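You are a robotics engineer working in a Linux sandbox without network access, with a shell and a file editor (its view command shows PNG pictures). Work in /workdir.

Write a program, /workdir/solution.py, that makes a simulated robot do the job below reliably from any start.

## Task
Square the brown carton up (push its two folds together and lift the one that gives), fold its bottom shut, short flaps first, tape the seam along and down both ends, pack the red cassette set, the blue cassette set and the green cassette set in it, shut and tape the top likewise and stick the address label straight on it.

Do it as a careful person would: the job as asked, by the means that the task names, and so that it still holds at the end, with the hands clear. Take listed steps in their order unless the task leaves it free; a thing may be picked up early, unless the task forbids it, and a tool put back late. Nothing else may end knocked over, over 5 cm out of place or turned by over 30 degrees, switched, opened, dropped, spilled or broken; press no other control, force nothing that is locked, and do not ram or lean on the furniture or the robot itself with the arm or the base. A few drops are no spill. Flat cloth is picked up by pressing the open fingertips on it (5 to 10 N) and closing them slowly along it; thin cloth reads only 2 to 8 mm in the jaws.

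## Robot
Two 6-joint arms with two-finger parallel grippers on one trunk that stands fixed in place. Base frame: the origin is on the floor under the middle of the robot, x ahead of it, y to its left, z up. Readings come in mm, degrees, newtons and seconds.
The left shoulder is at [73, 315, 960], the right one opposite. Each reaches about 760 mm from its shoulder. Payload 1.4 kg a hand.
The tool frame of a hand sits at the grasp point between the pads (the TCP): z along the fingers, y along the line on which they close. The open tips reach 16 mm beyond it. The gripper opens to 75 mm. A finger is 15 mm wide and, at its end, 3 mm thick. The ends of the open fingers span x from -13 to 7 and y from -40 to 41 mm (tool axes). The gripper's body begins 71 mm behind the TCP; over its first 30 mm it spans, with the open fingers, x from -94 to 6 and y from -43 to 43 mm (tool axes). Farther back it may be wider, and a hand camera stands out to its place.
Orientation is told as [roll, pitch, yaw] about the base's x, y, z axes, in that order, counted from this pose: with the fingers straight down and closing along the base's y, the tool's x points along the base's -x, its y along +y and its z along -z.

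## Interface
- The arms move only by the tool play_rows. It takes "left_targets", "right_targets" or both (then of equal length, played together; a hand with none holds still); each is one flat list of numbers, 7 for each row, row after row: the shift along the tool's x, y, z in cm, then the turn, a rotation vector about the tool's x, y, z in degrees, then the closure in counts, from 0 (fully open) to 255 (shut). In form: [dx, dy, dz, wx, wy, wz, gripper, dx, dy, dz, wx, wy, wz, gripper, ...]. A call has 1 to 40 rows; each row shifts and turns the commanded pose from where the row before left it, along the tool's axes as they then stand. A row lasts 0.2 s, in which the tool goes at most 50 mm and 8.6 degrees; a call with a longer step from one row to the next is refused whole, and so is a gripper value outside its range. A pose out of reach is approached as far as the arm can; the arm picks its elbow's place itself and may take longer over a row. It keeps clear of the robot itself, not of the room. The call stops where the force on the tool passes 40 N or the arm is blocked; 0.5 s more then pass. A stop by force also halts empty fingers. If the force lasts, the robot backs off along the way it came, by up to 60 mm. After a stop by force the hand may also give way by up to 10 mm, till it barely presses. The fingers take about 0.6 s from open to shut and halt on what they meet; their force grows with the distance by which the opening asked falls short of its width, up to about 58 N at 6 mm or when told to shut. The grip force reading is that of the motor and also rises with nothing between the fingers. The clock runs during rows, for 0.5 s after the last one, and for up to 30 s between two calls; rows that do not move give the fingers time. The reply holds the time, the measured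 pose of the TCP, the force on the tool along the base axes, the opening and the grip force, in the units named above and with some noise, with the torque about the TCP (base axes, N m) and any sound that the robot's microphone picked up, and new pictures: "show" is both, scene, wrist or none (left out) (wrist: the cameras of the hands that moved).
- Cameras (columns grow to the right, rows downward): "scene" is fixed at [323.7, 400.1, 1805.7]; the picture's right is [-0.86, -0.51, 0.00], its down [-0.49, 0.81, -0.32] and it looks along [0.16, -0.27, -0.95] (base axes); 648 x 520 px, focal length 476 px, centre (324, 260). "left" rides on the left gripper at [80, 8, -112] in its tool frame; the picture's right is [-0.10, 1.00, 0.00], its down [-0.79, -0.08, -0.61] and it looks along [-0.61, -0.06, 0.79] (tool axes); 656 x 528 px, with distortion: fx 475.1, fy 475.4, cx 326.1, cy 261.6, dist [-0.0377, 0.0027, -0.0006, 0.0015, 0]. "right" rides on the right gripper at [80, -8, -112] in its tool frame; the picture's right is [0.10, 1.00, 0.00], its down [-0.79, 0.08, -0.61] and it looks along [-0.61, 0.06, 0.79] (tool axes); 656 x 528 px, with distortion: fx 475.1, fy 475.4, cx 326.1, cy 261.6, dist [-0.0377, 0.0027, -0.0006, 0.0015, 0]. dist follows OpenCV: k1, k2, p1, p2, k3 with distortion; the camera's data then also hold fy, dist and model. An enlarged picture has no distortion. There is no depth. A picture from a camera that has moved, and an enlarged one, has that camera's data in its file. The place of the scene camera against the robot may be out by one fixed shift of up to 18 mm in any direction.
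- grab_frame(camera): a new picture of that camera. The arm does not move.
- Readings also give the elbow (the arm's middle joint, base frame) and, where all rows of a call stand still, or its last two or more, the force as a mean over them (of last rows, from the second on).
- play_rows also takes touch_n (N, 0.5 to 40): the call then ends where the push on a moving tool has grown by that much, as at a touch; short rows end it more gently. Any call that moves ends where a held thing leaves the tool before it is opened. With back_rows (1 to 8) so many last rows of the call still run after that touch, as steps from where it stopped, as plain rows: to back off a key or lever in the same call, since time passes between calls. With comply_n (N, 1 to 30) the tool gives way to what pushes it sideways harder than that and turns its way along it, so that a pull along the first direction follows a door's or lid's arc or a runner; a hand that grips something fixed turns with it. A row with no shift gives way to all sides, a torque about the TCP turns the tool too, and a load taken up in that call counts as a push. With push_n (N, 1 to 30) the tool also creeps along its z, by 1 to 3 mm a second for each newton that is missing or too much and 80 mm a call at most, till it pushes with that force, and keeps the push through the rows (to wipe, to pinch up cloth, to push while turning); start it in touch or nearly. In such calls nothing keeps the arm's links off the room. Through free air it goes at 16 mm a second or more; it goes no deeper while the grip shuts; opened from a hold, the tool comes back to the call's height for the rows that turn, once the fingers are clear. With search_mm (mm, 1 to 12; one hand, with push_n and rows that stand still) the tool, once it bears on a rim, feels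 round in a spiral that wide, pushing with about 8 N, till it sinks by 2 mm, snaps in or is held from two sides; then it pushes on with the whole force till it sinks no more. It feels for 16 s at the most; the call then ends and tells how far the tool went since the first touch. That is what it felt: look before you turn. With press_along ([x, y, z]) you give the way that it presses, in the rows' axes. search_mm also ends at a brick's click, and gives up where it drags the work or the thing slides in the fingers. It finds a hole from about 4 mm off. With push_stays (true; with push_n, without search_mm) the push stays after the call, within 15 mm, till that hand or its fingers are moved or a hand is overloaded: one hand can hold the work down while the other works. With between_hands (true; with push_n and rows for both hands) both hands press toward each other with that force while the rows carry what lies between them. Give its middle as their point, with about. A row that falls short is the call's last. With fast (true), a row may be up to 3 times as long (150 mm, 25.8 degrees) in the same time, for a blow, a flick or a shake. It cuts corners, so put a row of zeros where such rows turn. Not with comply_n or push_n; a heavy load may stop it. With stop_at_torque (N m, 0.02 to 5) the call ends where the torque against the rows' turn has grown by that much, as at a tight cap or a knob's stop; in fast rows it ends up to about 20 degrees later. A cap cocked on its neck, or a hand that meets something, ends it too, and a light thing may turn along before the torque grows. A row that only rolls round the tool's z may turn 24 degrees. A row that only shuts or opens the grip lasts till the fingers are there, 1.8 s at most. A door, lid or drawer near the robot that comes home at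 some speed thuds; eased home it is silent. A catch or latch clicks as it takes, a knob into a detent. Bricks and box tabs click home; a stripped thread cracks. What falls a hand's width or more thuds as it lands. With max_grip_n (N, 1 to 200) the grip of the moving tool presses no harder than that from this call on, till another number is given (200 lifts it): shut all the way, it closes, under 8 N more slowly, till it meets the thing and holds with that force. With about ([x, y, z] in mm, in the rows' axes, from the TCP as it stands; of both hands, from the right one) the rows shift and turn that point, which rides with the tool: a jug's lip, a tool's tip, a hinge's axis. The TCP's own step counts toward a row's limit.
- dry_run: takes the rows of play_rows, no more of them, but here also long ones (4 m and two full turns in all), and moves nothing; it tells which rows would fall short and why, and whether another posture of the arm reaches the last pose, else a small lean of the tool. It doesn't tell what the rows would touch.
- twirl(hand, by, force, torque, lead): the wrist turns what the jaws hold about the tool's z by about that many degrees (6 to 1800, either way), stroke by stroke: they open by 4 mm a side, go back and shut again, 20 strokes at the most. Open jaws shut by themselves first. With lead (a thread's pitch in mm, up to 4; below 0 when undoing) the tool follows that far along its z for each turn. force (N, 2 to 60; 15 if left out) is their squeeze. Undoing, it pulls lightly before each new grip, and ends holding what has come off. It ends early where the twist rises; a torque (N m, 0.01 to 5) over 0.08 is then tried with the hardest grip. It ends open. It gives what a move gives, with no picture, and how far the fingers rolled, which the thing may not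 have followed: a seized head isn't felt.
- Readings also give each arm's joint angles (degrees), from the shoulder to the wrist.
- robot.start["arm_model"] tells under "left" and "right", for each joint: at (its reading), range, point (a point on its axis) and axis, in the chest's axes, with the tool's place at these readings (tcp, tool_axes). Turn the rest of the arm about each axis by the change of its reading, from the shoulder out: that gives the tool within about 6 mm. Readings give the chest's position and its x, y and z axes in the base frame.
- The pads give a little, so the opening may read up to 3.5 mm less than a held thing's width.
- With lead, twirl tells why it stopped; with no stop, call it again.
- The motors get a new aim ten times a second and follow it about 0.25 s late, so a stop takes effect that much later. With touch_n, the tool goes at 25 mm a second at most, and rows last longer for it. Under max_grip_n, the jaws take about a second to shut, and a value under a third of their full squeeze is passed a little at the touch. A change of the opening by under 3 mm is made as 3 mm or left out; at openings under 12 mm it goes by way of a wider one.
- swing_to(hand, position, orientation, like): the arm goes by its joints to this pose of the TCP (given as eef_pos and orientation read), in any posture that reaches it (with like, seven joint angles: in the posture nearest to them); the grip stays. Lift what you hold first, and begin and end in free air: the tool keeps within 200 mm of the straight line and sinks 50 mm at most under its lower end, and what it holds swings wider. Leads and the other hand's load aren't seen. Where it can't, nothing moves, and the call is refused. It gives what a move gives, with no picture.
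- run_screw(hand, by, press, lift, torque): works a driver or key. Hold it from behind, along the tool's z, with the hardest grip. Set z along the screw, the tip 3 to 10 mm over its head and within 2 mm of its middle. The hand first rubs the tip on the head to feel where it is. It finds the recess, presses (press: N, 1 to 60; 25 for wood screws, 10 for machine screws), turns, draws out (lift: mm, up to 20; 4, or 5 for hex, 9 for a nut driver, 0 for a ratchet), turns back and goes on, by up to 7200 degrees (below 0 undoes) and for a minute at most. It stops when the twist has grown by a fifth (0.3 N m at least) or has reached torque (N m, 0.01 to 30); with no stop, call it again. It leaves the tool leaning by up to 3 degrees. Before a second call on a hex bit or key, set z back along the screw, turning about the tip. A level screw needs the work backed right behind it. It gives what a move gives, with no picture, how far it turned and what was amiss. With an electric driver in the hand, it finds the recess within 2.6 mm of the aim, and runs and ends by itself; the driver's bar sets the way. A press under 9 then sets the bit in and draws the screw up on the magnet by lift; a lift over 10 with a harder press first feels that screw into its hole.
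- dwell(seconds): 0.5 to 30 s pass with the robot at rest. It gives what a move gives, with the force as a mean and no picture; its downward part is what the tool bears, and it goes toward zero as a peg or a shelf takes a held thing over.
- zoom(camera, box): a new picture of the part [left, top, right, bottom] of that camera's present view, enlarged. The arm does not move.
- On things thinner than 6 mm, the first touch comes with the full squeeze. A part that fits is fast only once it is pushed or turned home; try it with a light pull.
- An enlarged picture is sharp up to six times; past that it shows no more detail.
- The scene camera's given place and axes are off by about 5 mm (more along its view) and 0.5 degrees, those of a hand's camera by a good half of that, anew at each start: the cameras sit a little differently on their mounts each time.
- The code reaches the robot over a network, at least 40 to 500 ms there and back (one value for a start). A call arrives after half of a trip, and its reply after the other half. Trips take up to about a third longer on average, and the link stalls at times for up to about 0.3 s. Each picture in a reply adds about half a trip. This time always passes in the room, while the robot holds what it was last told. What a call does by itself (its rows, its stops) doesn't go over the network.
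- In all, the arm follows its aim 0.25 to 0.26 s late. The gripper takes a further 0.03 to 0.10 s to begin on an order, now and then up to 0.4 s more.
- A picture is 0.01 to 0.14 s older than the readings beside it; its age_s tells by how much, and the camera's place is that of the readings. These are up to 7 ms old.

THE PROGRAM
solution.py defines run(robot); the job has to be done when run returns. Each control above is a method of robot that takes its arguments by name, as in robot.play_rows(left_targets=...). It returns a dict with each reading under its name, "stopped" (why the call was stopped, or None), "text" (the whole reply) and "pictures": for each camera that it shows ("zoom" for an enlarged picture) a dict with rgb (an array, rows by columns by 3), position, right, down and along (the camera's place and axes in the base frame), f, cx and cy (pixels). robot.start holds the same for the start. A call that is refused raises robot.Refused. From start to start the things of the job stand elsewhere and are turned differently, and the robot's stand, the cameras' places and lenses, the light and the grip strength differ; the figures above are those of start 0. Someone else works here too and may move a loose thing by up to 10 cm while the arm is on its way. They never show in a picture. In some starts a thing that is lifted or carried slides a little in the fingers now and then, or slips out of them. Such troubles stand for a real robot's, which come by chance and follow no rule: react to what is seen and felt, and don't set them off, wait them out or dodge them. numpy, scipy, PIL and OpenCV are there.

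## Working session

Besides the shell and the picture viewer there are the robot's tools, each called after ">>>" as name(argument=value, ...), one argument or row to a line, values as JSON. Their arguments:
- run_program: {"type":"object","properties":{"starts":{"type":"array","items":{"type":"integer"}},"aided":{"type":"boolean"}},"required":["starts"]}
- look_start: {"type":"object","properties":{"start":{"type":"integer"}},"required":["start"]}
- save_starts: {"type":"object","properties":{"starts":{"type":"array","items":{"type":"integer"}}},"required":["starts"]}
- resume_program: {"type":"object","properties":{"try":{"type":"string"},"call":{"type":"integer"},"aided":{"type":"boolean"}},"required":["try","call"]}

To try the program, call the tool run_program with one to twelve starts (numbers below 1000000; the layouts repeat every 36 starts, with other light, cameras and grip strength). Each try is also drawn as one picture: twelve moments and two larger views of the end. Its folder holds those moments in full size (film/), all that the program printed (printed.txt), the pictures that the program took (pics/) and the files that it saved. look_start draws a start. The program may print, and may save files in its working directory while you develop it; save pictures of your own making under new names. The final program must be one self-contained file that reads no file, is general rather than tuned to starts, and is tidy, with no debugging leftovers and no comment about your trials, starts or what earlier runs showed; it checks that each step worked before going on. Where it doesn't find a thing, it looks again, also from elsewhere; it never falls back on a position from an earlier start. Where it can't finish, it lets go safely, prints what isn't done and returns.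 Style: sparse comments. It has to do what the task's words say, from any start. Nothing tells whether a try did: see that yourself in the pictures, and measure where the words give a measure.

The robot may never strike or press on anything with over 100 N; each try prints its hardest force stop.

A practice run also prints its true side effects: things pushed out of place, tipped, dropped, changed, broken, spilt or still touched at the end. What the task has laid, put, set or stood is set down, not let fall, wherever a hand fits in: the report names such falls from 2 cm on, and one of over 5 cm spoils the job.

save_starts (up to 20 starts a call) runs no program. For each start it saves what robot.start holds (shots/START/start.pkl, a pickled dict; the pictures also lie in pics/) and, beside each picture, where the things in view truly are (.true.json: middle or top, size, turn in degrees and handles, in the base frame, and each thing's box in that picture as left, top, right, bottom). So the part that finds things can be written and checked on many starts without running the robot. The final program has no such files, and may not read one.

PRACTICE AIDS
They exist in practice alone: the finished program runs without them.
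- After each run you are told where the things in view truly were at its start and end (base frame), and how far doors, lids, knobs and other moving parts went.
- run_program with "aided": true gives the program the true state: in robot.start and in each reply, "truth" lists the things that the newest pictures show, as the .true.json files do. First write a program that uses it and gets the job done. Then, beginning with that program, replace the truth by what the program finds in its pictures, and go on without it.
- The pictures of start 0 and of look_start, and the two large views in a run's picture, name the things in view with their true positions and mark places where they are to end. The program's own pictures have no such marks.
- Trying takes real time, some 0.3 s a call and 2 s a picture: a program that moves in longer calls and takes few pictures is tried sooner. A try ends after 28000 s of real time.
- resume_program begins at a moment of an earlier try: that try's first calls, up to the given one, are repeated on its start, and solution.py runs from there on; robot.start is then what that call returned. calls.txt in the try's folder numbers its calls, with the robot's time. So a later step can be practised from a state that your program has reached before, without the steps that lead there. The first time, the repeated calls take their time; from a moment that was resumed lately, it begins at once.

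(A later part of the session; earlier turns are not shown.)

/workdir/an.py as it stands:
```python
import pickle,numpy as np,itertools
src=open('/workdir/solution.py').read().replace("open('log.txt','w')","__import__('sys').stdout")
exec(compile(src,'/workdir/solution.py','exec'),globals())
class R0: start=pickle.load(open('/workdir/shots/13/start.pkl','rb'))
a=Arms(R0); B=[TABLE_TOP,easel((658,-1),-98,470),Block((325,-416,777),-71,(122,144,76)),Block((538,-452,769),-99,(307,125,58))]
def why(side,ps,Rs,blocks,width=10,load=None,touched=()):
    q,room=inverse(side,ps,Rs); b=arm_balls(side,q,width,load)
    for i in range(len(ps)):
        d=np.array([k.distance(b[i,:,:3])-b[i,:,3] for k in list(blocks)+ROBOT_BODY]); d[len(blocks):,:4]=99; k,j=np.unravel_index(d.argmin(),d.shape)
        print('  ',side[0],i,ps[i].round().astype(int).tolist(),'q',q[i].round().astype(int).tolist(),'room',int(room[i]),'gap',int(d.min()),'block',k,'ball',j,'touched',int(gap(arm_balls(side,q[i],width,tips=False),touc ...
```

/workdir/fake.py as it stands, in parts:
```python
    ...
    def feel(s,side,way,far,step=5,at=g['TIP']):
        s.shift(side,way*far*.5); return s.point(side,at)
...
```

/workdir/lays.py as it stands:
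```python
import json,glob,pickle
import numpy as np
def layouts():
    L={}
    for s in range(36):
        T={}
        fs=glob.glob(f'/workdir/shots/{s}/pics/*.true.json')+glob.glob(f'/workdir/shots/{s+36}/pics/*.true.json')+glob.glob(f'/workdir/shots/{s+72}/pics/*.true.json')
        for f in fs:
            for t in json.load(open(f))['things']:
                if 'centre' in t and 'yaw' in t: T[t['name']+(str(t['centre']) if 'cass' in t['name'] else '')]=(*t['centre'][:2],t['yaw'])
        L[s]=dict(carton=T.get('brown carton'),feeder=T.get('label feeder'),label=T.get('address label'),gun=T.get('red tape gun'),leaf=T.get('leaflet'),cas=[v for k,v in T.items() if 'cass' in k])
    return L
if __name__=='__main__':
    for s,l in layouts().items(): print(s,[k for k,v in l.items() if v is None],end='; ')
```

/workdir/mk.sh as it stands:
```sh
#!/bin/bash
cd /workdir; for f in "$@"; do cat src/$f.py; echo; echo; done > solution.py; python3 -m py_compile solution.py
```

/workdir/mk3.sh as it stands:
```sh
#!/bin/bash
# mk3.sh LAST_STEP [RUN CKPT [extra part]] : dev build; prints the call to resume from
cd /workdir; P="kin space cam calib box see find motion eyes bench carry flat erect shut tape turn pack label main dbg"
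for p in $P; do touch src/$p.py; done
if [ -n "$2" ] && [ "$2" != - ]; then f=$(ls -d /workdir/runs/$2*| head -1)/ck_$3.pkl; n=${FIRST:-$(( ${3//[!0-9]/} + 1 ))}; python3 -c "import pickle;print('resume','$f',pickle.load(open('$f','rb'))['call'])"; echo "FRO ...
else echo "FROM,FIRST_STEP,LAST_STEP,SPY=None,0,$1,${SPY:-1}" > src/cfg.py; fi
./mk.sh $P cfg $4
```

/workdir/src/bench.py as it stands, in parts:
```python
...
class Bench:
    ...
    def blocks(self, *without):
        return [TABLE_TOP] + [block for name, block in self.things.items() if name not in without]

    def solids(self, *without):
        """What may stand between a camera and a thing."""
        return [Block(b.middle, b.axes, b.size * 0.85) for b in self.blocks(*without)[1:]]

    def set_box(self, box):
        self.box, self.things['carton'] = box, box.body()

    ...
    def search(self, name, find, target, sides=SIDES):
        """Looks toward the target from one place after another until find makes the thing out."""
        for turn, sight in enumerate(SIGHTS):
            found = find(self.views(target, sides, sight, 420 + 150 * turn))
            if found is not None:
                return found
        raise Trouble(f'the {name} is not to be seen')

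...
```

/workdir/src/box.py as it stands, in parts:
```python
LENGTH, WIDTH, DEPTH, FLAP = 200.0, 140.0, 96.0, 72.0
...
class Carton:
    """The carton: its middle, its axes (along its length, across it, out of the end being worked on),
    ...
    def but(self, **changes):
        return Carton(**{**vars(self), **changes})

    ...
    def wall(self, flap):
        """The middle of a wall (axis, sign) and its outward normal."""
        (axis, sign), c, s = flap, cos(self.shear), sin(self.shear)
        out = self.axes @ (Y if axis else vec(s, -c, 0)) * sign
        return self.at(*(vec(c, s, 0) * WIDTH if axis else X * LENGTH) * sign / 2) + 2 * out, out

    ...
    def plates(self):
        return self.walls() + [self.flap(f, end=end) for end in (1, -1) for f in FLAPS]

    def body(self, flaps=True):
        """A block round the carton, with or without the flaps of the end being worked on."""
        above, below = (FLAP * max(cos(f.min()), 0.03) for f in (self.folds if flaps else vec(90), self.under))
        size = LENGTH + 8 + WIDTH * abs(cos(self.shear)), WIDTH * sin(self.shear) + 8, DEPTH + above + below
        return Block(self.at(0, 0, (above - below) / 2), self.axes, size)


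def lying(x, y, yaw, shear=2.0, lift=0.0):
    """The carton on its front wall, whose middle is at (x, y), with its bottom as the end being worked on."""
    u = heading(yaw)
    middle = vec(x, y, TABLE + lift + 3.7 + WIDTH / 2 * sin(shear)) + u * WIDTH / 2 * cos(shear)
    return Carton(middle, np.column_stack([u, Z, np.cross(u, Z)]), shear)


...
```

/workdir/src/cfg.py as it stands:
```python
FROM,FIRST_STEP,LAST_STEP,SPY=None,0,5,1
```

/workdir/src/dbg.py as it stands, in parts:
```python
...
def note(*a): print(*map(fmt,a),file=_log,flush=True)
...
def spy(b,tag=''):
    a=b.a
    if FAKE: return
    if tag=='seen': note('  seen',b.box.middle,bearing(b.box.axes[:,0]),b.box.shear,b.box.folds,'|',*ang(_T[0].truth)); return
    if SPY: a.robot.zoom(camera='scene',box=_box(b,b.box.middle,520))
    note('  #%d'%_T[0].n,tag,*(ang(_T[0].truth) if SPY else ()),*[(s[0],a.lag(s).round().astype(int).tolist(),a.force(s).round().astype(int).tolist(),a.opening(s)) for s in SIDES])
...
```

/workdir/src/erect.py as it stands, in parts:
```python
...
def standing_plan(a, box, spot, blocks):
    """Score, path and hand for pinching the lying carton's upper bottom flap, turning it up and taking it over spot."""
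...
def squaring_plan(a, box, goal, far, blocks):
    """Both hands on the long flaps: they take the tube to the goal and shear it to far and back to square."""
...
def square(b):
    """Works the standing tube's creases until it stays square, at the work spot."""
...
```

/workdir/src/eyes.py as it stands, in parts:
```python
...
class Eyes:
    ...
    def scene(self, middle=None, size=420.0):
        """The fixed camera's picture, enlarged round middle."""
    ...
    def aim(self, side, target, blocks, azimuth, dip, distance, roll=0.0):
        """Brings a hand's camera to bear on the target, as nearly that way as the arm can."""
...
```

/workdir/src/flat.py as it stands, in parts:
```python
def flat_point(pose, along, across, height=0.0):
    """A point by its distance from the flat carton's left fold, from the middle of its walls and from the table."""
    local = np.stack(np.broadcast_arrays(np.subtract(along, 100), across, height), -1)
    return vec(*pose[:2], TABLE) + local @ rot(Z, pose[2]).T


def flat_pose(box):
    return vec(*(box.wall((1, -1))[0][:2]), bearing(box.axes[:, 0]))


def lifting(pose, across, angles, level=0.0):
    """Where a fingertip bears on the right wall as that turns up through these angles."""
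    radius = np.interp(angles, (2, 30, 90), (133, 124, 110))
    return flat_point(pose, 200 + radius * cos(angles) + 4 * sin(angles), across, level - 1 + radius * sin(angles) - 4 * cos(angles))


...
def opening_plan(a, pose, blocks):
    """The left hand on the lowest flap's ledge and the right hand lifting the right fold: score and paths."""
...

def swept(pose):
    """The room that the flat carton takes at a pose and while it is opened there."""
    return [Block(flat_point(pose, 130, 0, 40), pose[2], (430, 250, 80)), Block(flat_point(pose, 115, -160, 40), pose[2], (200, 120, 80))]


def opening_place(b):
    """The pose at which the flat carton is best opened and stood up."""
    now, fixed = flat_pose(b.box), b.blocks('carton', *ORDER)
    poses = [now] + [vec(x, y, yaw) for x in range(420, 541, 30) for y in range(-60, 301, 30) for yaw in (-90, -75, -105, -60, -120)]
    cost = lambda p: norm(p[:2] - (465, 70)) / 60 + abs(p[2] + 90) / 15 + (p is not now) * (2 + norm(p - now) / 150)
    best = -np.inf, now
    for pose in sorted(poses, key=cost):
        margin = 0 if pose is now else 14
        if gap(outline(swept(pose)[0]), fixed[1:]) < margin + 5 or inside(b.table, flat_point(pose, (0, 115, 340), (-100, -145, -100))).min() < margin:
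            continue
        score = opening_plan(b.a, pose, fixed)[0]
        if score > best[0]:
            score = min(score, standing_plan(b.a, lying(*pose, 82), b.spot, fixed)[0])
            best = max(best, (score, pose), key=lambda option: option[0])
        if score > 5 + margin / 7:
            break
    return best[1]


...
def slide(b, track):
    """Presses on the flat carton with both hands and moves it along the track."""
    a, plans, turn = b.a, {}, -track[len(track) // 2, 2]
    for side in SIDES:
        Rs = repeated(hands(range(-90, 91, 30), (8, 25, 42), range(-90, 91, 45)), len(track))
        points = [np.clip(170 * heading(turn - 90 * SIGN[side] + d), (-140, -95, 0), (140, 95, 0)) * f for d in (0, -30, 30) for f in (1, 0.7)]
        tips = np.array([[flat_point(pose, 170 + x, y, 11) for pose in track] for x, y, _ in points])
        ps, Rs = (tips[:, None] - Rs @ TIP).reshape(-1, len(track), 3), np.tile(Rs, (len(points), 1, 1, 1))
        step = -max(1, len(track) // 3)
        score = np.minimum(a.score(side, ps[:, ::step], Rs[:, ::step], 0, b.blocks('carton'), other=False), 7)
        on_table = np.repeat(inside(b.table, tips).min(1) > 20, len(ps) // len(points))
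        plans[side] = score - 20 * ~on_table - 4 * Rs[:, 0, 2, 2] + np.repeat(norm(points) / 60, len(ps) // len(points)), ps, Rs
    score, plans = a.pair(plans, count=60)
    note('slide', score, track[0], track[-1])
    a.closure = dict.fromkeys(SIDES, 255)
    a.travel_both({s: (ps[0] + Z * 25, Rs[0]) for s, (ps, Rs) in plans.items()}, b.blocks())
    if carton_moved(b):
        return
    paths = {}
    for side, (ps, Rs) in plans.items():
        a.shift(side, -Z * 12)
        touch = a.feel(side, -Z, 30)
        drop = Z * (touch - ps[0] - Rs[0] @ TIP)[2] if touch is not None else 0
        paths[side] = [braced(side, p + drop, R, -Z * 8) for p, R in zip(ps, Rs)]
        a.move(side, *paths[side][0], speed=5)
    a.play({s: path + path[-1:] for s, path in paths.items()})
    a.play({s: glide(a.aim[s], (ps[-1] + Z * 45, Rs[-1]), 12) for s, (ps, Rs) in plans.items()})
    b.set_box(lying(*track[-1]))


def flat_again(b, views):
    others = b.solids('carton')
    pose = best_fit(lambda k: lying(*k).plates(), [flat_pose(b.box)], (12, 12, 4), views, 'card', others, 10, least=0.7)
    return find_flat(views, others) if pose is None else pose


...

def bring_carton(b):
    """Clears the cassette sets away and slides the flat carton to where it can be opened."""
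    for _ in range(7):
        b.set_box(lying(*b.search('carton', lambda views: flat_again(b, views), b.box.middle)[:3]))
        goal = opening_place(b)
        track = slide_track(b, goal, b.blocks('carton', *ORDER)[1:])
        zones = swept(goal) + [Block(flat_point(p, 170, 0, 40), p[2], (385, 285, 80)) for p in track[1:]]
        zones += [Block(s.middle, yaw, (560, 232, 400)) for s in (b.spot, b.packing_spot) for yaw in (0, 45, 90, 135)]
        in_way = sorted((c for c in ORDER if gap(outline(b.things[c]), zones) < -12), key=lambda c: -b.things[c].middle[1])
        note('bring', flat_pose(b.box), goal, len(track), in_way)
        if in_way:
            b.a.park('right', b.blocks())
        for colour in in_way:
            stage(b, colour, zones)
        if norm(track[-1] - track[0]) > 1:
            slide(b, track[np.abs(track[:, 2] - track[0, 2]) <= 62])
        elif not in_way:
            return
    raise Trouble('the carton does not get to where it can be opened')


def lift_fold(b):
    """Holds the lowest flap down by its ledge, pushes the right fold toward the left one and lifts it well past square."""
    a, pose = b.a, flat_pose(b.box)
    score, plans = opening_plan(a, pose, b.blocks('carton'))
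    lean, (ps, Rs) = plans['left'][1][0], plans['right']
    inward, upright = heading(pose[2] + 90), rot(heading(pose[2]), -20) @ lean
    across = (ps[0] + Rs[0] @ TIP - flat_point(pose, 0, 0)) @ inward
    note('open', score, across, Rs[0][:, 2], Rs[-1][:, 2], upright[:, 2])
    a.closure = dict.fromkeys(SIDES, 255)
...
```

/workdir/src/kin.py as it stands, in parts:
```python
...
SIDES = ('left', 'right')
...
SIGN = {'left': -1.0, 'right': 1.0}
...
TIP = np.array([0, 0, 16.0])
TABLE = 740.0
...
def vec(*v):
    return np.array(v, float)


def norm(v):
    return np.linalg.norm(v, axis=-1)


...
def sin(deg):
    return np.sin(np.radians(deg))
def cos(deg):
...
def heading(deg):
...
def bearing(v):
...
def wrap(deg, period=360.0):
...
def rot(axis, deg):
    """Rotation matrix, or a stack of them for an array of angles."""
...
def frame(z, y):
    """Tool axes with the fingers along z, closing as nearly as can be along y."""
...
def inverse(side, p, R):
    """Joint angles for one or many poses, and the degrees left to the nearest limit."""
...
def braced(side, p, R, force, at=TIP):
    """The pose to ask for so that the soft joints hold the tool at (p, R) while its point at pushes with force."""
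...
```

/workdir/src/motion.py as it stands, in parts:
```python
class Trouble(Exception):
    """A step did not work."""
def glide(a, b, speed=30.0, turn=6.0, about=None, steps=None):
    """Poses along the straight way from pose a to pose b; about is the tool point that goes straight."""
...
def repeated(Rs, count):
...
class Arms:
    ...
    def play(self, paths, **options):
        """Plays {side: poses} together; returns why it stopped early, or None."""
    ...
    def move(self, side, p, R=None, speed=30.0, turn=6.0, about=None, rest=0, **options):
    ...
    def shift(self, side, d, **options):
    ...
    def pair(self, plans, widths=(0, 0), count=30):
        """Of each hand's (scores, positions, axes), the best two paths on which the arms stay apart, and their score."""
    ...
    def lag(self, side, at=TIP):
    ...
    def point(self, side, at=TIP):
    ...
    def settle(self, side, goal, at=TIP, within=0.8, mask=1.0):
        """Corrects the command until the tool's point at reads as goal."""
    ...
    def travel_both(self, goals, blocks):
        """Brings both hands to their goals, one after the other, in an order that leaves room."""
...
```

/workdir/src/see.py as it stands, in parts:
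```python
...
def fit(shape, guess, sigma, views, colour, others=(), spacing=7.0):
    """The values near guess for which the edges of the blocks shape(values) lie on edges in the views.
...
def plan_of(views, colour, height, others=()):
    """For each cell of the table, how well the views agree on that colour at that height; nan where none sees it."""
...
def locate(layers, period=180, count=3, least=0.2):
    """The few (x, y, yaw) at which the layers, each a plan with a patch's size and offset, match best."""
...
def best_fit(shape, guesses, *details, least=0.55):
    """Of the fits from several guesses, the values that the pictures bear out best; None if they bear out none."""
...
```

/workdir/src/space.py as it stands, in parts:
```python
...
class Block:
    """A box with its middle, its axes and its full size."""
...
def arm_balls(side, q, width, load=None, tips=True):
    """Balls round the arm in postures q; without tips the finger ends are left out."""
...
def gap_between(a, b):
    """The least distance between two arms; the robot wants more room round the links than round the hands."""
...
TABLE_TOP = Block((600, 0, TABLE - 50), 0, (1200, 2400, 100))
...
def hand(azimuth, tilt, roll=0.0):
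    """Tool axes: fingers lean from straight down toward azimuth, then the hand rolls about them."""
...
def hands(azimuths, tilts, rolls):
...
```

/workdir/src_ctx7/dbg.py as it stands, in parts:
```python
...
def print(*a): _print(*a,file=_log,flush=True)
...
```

```bash
cd /workdir; python3 - <<'E'
s=open('src/flat.py').read()
i=s.index('def lifting'); j=s.index('def swept')
s=s[:i]+'''def parting_plan(a, pose, blocks):
    """The left hand on the lowest flap's ledge and the right hand raising the right fold a little: score and paths."""
    yaw, angles = pose[2], np.arange(4, 32, 3)
    radius = np.interp(angles, (2, 30), (133, 125))
    tips = flat_point(pose, 200 + radius * cos(angles) + 4 * sin(angles), -15, radius * sin(angles) - 4 * cos(angles) - 1)
    azimuth, roll = np.array(list(itertools.product((-30, -15, -45, 0), (70, -90))), float).T
    Rs = repeated(hand(yaw + 180 + azimuth, 45, roll), len(angles))
    ends = np.r_[flat_point(pose, 365, -15, (6, 40)), tips[-1:]] - Rs[:, :3] @ TIP
    score = a.score('right', ends, Rs[:, :3], 0, blocks[1:], blocks[:1], other=False)
    plans = {'right': (np.minimum(score, 10) - np.abs(azimuth + 30) / 20 - (roll < 0), tips - Rs @ TIP, Rs)}
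    Rs = repeated(hands([yaw + 90], [19], (90, -90)), len(angles))
    ps = flat_point(pose, 112, np.linspace(-135, -110, len(angles)), 4) - Rs @ TIP
    plans['left'] = a.score('left', ps, Rs, 0, blocks[1:], blocks[:1], other=False), ps, Rs
    return a.pair(plans)


def pushing_plan(a, pose, shear, blocks):
    """A fingertip against each fold while the right one rises, till the walls are well past square."""
    u, angles = heading(pose[2]), np.r_[np.linspace(shear, 60, 13), np.arange(65, 123, 5)]
    late = np.clip((angles - 60) / 30, 0, 1)
    radius = 140 - 15 * late
    tips = {'left': flat_point(pose, np.full(len(angles), -6), 0, 4),
            'right': flat_point(pose, 208 + radius * cos(angles), 0, radius * sin(angles) + np.maximum(14 * late - 10, 6 - radius * sin(angles)))}
    leans = {'left': np.interp(angles, (45, 120), (18, 58)), 'right': np.interp(angles, (75, 120), (0, -25))}
    tilt, roll = np.array(list(itertools.product((0, -10, -20, 10), (90, -90))), float).T[..., None]
    plans = {}
    for side in SIDES:
        Rs = rot(u, -tilt * (side == 'right')) @ hand(pose[2], leans[side], roll)
        ps = tips[side] - Rs @ TIP
        plans[side] = a.score(side, ps[:, ::4], Rs[:, ::4], 0, blocks[1:], blocks[:1], other=False) - np.abs(tilt[:, 0]) / 10, ps, Rs
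    return *a.pair(plans), angles


'''+s[j:]
s=s.replace('''        score = opening_plan(b.a, pose, fixed)[0]
        if score > best[0]:
            score = min(score, standing_plan(b.a, lying(*pose, 82), b.spot, fixed)[0])
''','''        score = min(parting_plan(b.a, pose, fixed)[0], pushing_plan(b.a, pose, 12, fixed)[0])
        if score > best[0]:
            score = min(score, standing_plan(b.a, lying(*pose, 65), b.spot, fixed)[0])
''')
s=s.replace('''    a.travel_both({s: (ps[0] + Z * 25, Rs[0]) for s, (ps, Rs) in plans.items()}, b.blocks())
''','''    height = WIDTH * sin(b.box.shear)
    a.travel_both({s: (ps[0] + Z * (20 + height), Rs[0]) for s, (ps, Rs) in plans.items()}, b.blocks())
''').replace("        a.shift(side, -Z * 12)\n        touch = a.feel(side, -Z, 30)","        a.shift(side, -Z * (8 + height), speed=15)\n        touch = a.feel(side, -Z, 30)").replace("b.set_box(lying(*track[-1]))","b.set_box(lying(*track[-1], b.box.shear))")
i=s.index('def flat_again'); j=s.index('def bring_carton')
s=s[:i]+'''def see_lying(b, *shears):
    """Finds the lying carton again; its walls may stand at any of these angles."""
    pose, others = flat_pose(b.box), b.solids('carton')

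    def find(views):
        fitted = lambda guesses: best_fit(lambda k: lying(*k).plates(), guesses, (10, 10, 4, 5), views, 'card', others, 10, least=0.72)
        found, guesses = fitted([(*pose, shear) for shear in shears]), []
        for shear in shears if found is None else ():
            for x, y, yaw in locate([(plan_of(views, 'card', 10 + 70 * sin(shear), others), (200 + 140 * cos(shear), 240))], count=1):
                yaw = pose[2] + wrap(yaw - pose[2], 180)
                guesses.append((*(vec(x, y, 0) - 70 * cos(shear) * heading(yaw))[:2], yaw, shear))
        return fitted(guesses) if guesses else found

    found = b.search('carton', find, b.box.middle)
    b.set_box(lying(*found[:3], max(found[3], 2)))
    spy(b, 'seen')


def carton_moved(b):
    """With the hands about to touch the lying carton: whether it is no longer where it was seen."""
    views, pose = [b.e.hand(s) for s in SIDES] + [b.e.scene(b.box.middle, 520)], flat_pose(b.box)
    now, support, length = fit(lambda k: lying(*k, b.box.shear).plates(), pose, (4, 4, 1.5), views, 'card', b.solids('carton'), 10)
    note('moved?', now - pose, support, length)
    if length > 100 and (support < 0.6 or norm(now - pose) > 8):
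        b.a.play({s: glide(b.a.aim[s], (b.a.aim[s][0] + Z * 40, b.a.aim[s][1])) for s in SIDES})
        return True
    return False


'''+s[j:]
s=s.replace("        b.set_box(lying(*b.search('carton', lambda views: flat_again(b, views), b.box.middle)[:3]))\n","")
s=s.replace('''        elif not in_way:
            return
''','''        elif not in_way:
            return
        see_lying(b, b.box.shear, 2)
''')
s=s[:s.index('def lift_fold')]+'''def touch_table(a, side):
    """Lowers a fingertip onto the table; returns the height at which it reads there."""
    a.shift(side, -Z * (a.point(side)[2] - TABLE - 15), speed=15)
    touch = a.feel(side, -Z, 32, step=4)
    if touch is None:
        raise Trouble('the table is not where it was seen')
    a.move(side, touch + Z * 7 - a.aim[side][1] @ TIP, speed=6)
    return touch[2] - TABLE


def find_ledge(a, pose, R):
    """Slides the left fingertip in over the lowest flap, which stands out a little, and sets it down there."""
    level, height = touch_table(a, 'left'), 6.3
    for attempt in range(5):
        for across in (-135, -123, -117, -112 + 2 * attempt):
            tip = flat_point(pose, 112, across, level + height)
            a.move('left', tip - R @ TIP + a.lag('left') * (across > -130), speed=5)
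            a.settle('left', tip, within=0.7, mask=Z)
        tip = a.feel('left', -Z, 15, step=3)
        landing = 0 if tip is None else tip[2] - TABLE - level
        note('ledge', level, height, landing, (a.point('left') - flat_point(pose, 112, 0)) @ rot(Z, pose[2]))
        if 1.5 < landing < 5.5:
            return tip
        height += 1.2 * np.sign(3.5 - landing)
        a.shift('left', Z * 12, speed=6)
    return None


def part_layers(b):
    """Flat, the folds take more push than these arms have: holds the lowest flap down and raises the right fold a little."""
    a, pose = b.a, flat_pose(b.box)
    score, plans = parting_plan(a, pose, b.blocks('carton'))
    lean, (ps, Rs), u = plans['left'][1][0], plans['right'], heading(pose[2])
    note('part', score, Rs[0][:, 2], lean[:, 2])
    a.closure = dict.fromkeys(SIDES, 255)
    a.travel_both({'left': (flat_point(pose, 112, -135, 35) - lean @ TIP, lean), 'right': (flat_point(pose, 365, -15, 35) - Rs[0] @ TIP, Rs[0])}, b.blocks())
    if carton_moved(b):
        return
    for side in SIDES:
        a.level(side)
    level, tip = touch_table(a, 'right'), find_ledge(a, pose, lean)
    if tip is not None:
        a.move('left', *braced('left', tip + Z * 2 - lean @ TIP, lean, -Z * 13), speed=3)
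        low = flat_point(pose, 352, -15, level + 1)
        a.move('right', low - Rs[0] @ TIP, speed=6)
        a.settle('right', low)
        trim = a.lag('right') + Z * (level + 1)
        a.shift('right', u * -20, speed=5)
        note('under', level, (a.point('right') - flat_point(pose, 0, 0)) @ rot(Z, pose[2]), (a.point('left') - flat_point(pose, 112, 0)) @ rot(Z, pose[2]))
        path = [(p + trim, R) for p, R in zip(ps, Rs)]
        a.play({'right': path + path[-1:] * 10})
        spy(b, 'lifted')
        a.play({'right': path[:2:-1] + [(path[3][0] + u * 30, Rs[0])]})
        a.move('left', tip + Z * 5 - heading(pose[2] + 90) * 6 - lean @ TIP, lean, speed=4)
    a.play({s: glide(a.aim[s], (a.aim[s][0] - a.aim[s][1][:, 2] * 50, a.aim[s][1])) for s in SIDES})


def push_folds(b):
    """Pushes the two folds together and lifts the right one as it gives."""
    a, pose = b.a, flat_pose(b.box)
    score, plans, angles = pushing_plan(a, pose, b.box.shear, b.blocks('carton'))
    note('push', score, [Rs[0][:, 2] for _, Rs in plans.values()])
    inward = {s: heading(pose[2]) * -SIGN[s] for s in SIDES}
    a.closure = dict.fromkeys(SIDES, 255)
    a.travel_both({s: (ps[0] - inward[s] * 22 + Z * 30, Rs[0]) for s, (ps, Rs) in plans.items()}, b.blocks())
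    if carton_moved(b):
        return
    a.level('left')
    lift = {'left': Z * (touch_table(a, 'left') - 4), 'right': Z * 3}
    a.play({s: glide(a.aim[s], (ps[0] - inward[s] * 15 + lift[s], Rs[0]), 8) for s, (ps, Rs) in plans.items()})
    pushes = np.minimum(7, 1.8 / sin(np.minimum(angles, 90)))
    paths = {s: [braced(s, p + lift[s], R, inward[s] * f - Z * 2 * (s == 'left')) for p, R, f in zip(ps, Rs, pushes)] for s, (ps, Rs) in plans.items()}
    a.play({s: glide(a.aim[s], path[0], 4) for s, path in paths.items()})
    spy(b, 'squeezed')
    a.play({s: path[:6] for s, path in paths.items()})
    spy(b, 'rising')
    a.play({s: path[6:14] for s, path in paths.items()})
    spy(b, 'rising')
    a.play({s: path[14:] + path[-1:] * 10 for s, path in paths.items()})
    spy(b, 'over')
    ps, Rs = plans['right']
    a.play({'right': list(zip(ps, Rs))[:10:-2] + [(ps[10] + Z * 50 - inward['right'] * 20, Rs[10])]})
    a.shift('left', Z * 30 - inward['left'] * 30)


def open_carton(b):
    """Opens the flat carton into a tube that lies on its front wall."""
    see_lying(b, 2)
    for _ in range(7):
        bring_carton(b)
        before = b.box.shear
        if before < 7:
            part_layers(b)
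            see_lying(b, 12, 2)
        else:
            b.things['carton'] = lying(*flat_pose(b.box), before).body()
            push_folds(b)
            b.things['carton'] = Block(flat_point(pose, 130, 0, 75), pose[2], (280, 250, 150))
            see_lying(b, 62, 45, 25, before)
        if b.box.shear > 42:
            return
    raise Trouble('the carton does not open')
'''
s=s.replace('''        before = b.box.shear
        if before < 7:''','''        pose, before = flat_pose(b.box), b.box.shear
        if before < 7:''').replace("            b.things['carton'] = lying(*flat_pose(b.box), before).body()\n","")
open('src/flat.py','w').write(s)
E
./mk3.sh 5; export OMP_NUM_THREADS=1; python3 fake.py 13 | head -40
```

```text
>> 0 stock
>> 1 find room to work
spot 8 [480. -60. 859.] -40.0
spot 8 [480. -60. 790.] -40.0
>> 2 open the carton
bring [487.  71. -88.] [480.  90. -90.] 3 (blue)
pick blue 0 [ 0.  0. 26.] [ 0.  0. -1.] 15.0 11.8
slide 13.7 [487.  71. -88.] [480.  90. -90.]
moved? [0. 0. 0.] 1.0 500.0
bring [480.  90. -90.] [480.  90. -90.] 3 ()
part 10.0 [ 0.35  0.61 -0.71] [ 0.33  0.   -0.95]
moved? [0. 0. 0.] 1.0 500.0
ledge -1.0 6.3 -1.2 [  -0.  -112.    -2.2]
ledge -1.0 7.5 -0.0 [  -0. -110.   -1.]
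ledge -1.0 8.7 1.2 [  -0.  -108.     0.2]
ledge -1.0 9.9 2.4 [  -0.  -106.     1.4]
under -1.0 [332. -15.  -0.] [   0.6 -122.3   -7.1]
bring [480.  90. -90.] [480.  90. -90.] 3 ()
push -12.6 ([ 0.   -0.31 -0.95] [ 0.34  0.   -0.94])
moved? [0. 0. 0.] 1.0 500.0
>> 3 stand it up
stand 10.0 left [392.1  24.3 896.4] [ 0.58 -0.77 -0.27]
>> 4 square it
square 7.1 58.0 140.0
Traceback (most recent call last):
  File "/workdir/solution.py", line 1893, in run
    note('>>',i,name); step(b); save(b,i)
                       ~~~~^^^
  File "/workdir/solution.py", line 1614, in square
    a.travel_both({s: (ps[0] - Rs[0][:, 2] * 65, Rs[0]) for s, (ps, Rs) in plans.items()}, b.blocks())
    ~~~~~~~~~~~~~^^^^^^^^^^^^^^^^^^^^^^^^^^^^^^^^^^^^^^^^^^^^^^^^^^^^^^^^^^^^^^^^^^^^^^^^^^^^^^^^^^^^^
  File "/workdir/solution.py", line 973, in travel_both
    raise Trouble('the arms cannot both get to their places')
Trouble: the arms cannot both get to their places


13 Trouble('the arms cannot both get to their places') 9s cpu 158s sim 0 !!
```

```bash
cd /workdir; cat > a1.py <<'E'
from an import *
pose=vec(480,90,-90)
s,plans,angles=pushing_plan(a,pose,12,B); print(s)
for k in SIDES: why(k,plans[k][0][::4],plans[k][1][::4],B[1:],0,touched=B[:1])
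print(gap_between(*[arm_balls(k,inverse(k,*plans[k])[0],0) for k in SIDES]))
E
python3 a1.py
```

```text
13.0
   l 0 [480, 201, 759] q [6, 57, 75, 47, 72, 6] room 35 gap 99 block 3 ball 0 touched 35
   l 1 [480, 201, 759] q [6, 57, 75, 47, 72, 6] room 35 gap 99 block 3 ball 0 touched 35
   l 2 [480, 201, 759] q [6, 57, 75, 47, 72, 6] room 35 gap 99 block 3 ball 0 touched 35
   l 3 [480, 203, 758] q [3, 58, 75, 46, 64, 3] room 36 gap 99 block 3 ball 0 touched 32
   l 4 [480, 206, 757] q [-1, 60, 75, 46, 53, -1] room 35 gap 99 block 3 ball 0 touched 27
   l 5 [480, 208, 755] q [-4, 64, 72, 48, 43, -5] room 32 gap 99 block 3 ball 0 touched 22
   l 6 [480, 210, 752] q [-6, 70, 67, 53, 33, -12] room 27 gap 99 block 3 ball 0 touched 13
   r 0 [475, -155, 774] q [20, 42, 97, 23, 97, 19] room 65 gap 99 block 3 ball 0 touched 51
   r 1 [475, -142, 811] q [22, 38, 93, 30, 97, 21] room 57 gap 99 block 3 ball 0 touched 88
   r 2 [475, -119, 842] q [24, 37, 87, 38, 98, 23] room 50 gap 99 block 3 ball 0 touched 119
   r 3 [475, -88, 866] q [28, 39, 79, 45, 99, 27] room 40 gap 99 block 3 ball 0 touched 143
   r 4 [475, -41, 882] q [32, 43, 69, 50, 98, 30] room 29 gap 99 block 3 ball 0 touched 159
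   r 5 [475, 0, 882] q [33, 43, 70, 43, 89, 31] room 30 gap 99 block 3 ball 0 touched 157
   r 6 [475, 38, 866] q [33, 45, 74, 32, 79, 32] room 34 gap 99 block 3 ball 0 touched 139
[292.  290.2 287.4 283.3 278.6 273.5 267.9 261.9 255.5 253.6 252.9 252.  250.6 247.4 244.1 240.7 244.  243.6 238.4 231.8 222.3 212.4 202.3 191.9 181.5]
```

```bash
cd /workdir; cat > src/turn.py <<'E'
def lowest(box):
    """How far the carton's middle lies over its lowest point."""
    body = box.body()
    return np.abs(body.axes[2]) @ body.size / 2 + (box.middle - body.middle)[2] - 1


def carrying_plan(a, box, goal, pitch, blocks):
    """Open hands on both long walls: they raise the carton's near side by pitch and set it down at goal (x, y, yaw of its width)."""
    across, t = box.axes[:, 1], np.linspace(0, 1, 25)
    on = np.clip(1.3 * t - 0.15, 0, 1)
    turns = rot(Z, wrap(goal[2] - bearing(across)) * on) @ rot(across, pitch * on)
    middles = box.middle + np.outer(on, vec(*goal[:2], 0) - box.middle)
    middles[:, 2] = TABLE + [lowest(box.but(axes=R @ box.axes)) for R in turns] + np.minimum(16, 110 * np.minimum(t, 1 - t))
    ahead, plans = np.cross(across, Z), {}
    lean, rise, flip = np.array(list(itertools.product(range(35, 66, 5), range(-20, 91, 10), (1, -1))), float).T[..., None]
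    for side in SIDES:
        inward = across * SIGN[side]
        fingers = inward * sin(lean) + cos(lean) * (ahead * sin(rise) - Z * cos(rise))
        grips = np.array([frame(z, y) for z, y in zip(fingers, flip * (ahead * cos(rise) + Z * sin(rise)))])
        Rs = turns @ grips[:, None]
        ps = middles - turns @ inward * (WIDTH / 2 + 7) - Rs @ TIP
        slab = Block(middles[::4, None], turns[::4] @ box.axes, (LENGTH + 8, WIDTH + 8, 250))
        plans[side] = a.score(side, ps[:, ::4], Rs[:, ::4], 50, blocks, [slab], other=False), ps, Rs
    return *a.pair(plans, (50, 50)), turns, box.but(middle=middles[-1], axes=turns[-1] @ box.axes)
E
python3 - <<'E'
s=open('/workdir/src/turn.py').read()
s=s.replace("TABLE + [lowest(box.but(axes=R @ box.axes)) for R in turns]","TABLE + vec(*(lowest(box.but(axes=R @ box.axes)) for R in turns))")
open('/workdir/src/turn.py','w').write(s)
E
./mk3.sh 5; cat > a1.py <<'E'
from an import *
B=[TABLE_TOP]
for sh in(40,50,60): print(sh,[round(squaring_plan(a,Carton((480,-60,859),y,sh),Carton((480,-60,859),-40),140,B)[0],1) for y in(-40,-20,0)])
for x,y in((480,-60),(440,40),(520,-20)):
 for yaw in(-40,-55):
  box=Carton((x,y,859),yaw,folds=[90]*4); r=[]
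  for mid in((x,y,yaw),(x,y,-20),(x,y,0),(480,0,0),(440,0,0),(480,0,-20)):
    s,plans,_,end=carrying_plan(a,box,vec(*mid)+(0,0,90),90,B)
    s2,p2,_,fin=carrying_plan(a,end,vec(x,y,yaw+90),90,B); r.append((round(s),round(s2)))
  print(x,y,yaw,r,round(carrying_plan(a,fin,vec(x+20,y,yaw+90),0,B)[0]))
print(end.middle,fin.middle,fin.axes)
E
time python3 a1.py
```

```text
40 [np.float64(3.6), np.float64(-1.0), np.float64(-1.1)]
50 [np.float64(5.7), np.float64(4.5), np.float64(5.5)]
60 [np.float64(7.4), np.float64(7.3), np.float64(7.5)]
480 -60 -40 [(-31, -26), (5, -26), (3, -26), (6, -26), (11, -32), (9, -26)] 12
480 -60 -55 [(-53, -49), (5, -49), (3, -49), (10, -49), (13, -49), (9, -49)] 5
440 40 -40 [(-10, -10), (10, -12), (15, -21), (7, -17), (12, -19), (8, -10)] 12
440 40 -55 [(-35, -35), (4, -25), (14, -29), (8, -23), (12, -29), (2, -18)] 10
520 -20 -40 [(-43, -38), (-11, -38), (4, -38), (10, -38), (15, -38), (9, -38)] 12
520 -20 -55 [(-64, -60), (-11, -60), (7, -60), (7, -60), (7, -60), (7, -60)] 1
[480.   0. 843.] [520.  -20.  789.2] [[-0.6  0.8  0. ]
 [ 0.8  0.6 -0. ]
 [-0.  -0.  -1. ]]
real	1m4.183s
user	0m49.079s
sys	0m14.066s
```

```bash
cd /workdir && ls && wc -l src/*.py && cat mk3.sh
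```

```text
__pycache__
a1.py
an.py
c0.py
c1.py
c10.py
c11.py
c2.py
c3.py
c4.py
c5.py
c6.py
c7.py
c8.py
c9.py
cal1.py
cal13.pkl
cal2.pkl
cal24.pkl
cal7.pkl
crop.py
d1.py
d2.py
d3.py
d4.py
dry.pkl
ex.py
fake.py
flex.pkl
g1.py
g2.py
g3.py
k1.py
l1.py
last.sh
lay.py
lays.py
log.sh
log.txt
mk.sh
mk2.sh
mk3.sh
mont.py
pics
res.py
runs
shots
show.py
solution.py
src
src_ctx5
src_ctx7
start0
t1.py
t2.py
t3.py
t4.py
t5.py
t6.py
tab.py
tools.py
top.py
    83 src/bench.py
    65 src/box.py
   102 src/calib.py
    57 src/cam.py
    81 src/carry.py
     1 src/cfg.py
    78 src/dbg.py
    90 src/erect.py
   119 src/eyes.py
    76 src/find.py
   269 src/flat.py
   157 src/kin.py
     0 src/label.py
    25 src/main.py
   280 src/motion.py
     0 src/pack.py
     1 src/res.py
   133 src/see.py
   121 src/shut.py
    94 src/shut_old.py
    89 src/space.py
   228 src/steps.py
    34 src/tape.py
    24 src/tape_old.py
    24 src/turn.py
    11 src/x0.py
    30 src/x1.py
     5 src/x10.py
    16 src/x2.py
    23 src/x3.py
    16 src/x4.py
    37 src/x5.py
    50 src/x6.py
    30 src/x7.py
    20 src/x8.py
    22 src/x9.py
    31 src/x_basic.py
  2522 total
#!/bin/bash
# mk3.sh LAST_STEP [RUN CKPT [extra part]] : dev build; prints the call to resume from
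cd /workdir; P="kin space cam calib box see find motion eyes bench carry flat erect shut tape turn pack label main dbg"
for p in $P; do touch src/$p.py; done
if [ -n "$2" ] && [ "$2" != - ]; then f=$(ls -d /workdir/runs/$2*| head -1)/ck_$3.pkl; n=${FIRST:-$(( ${3//[!0-9]/} + 1 ))}; python3 -c "import pickle;print('resume','$f',pickle.load(open('$f','rb'))['call'])"; echo "FROM,FIRST_STEP,LAST_STEP,SPY='$f',$n,$1,${SPY:-1}" > src/cfg.py
else echo "FROM,FIRST_STEP,LAST_STEP,SPY=None,0,$1,${SPY:-1}" > src/cfg.py; fi
./mk.sh $P cfg $4
```

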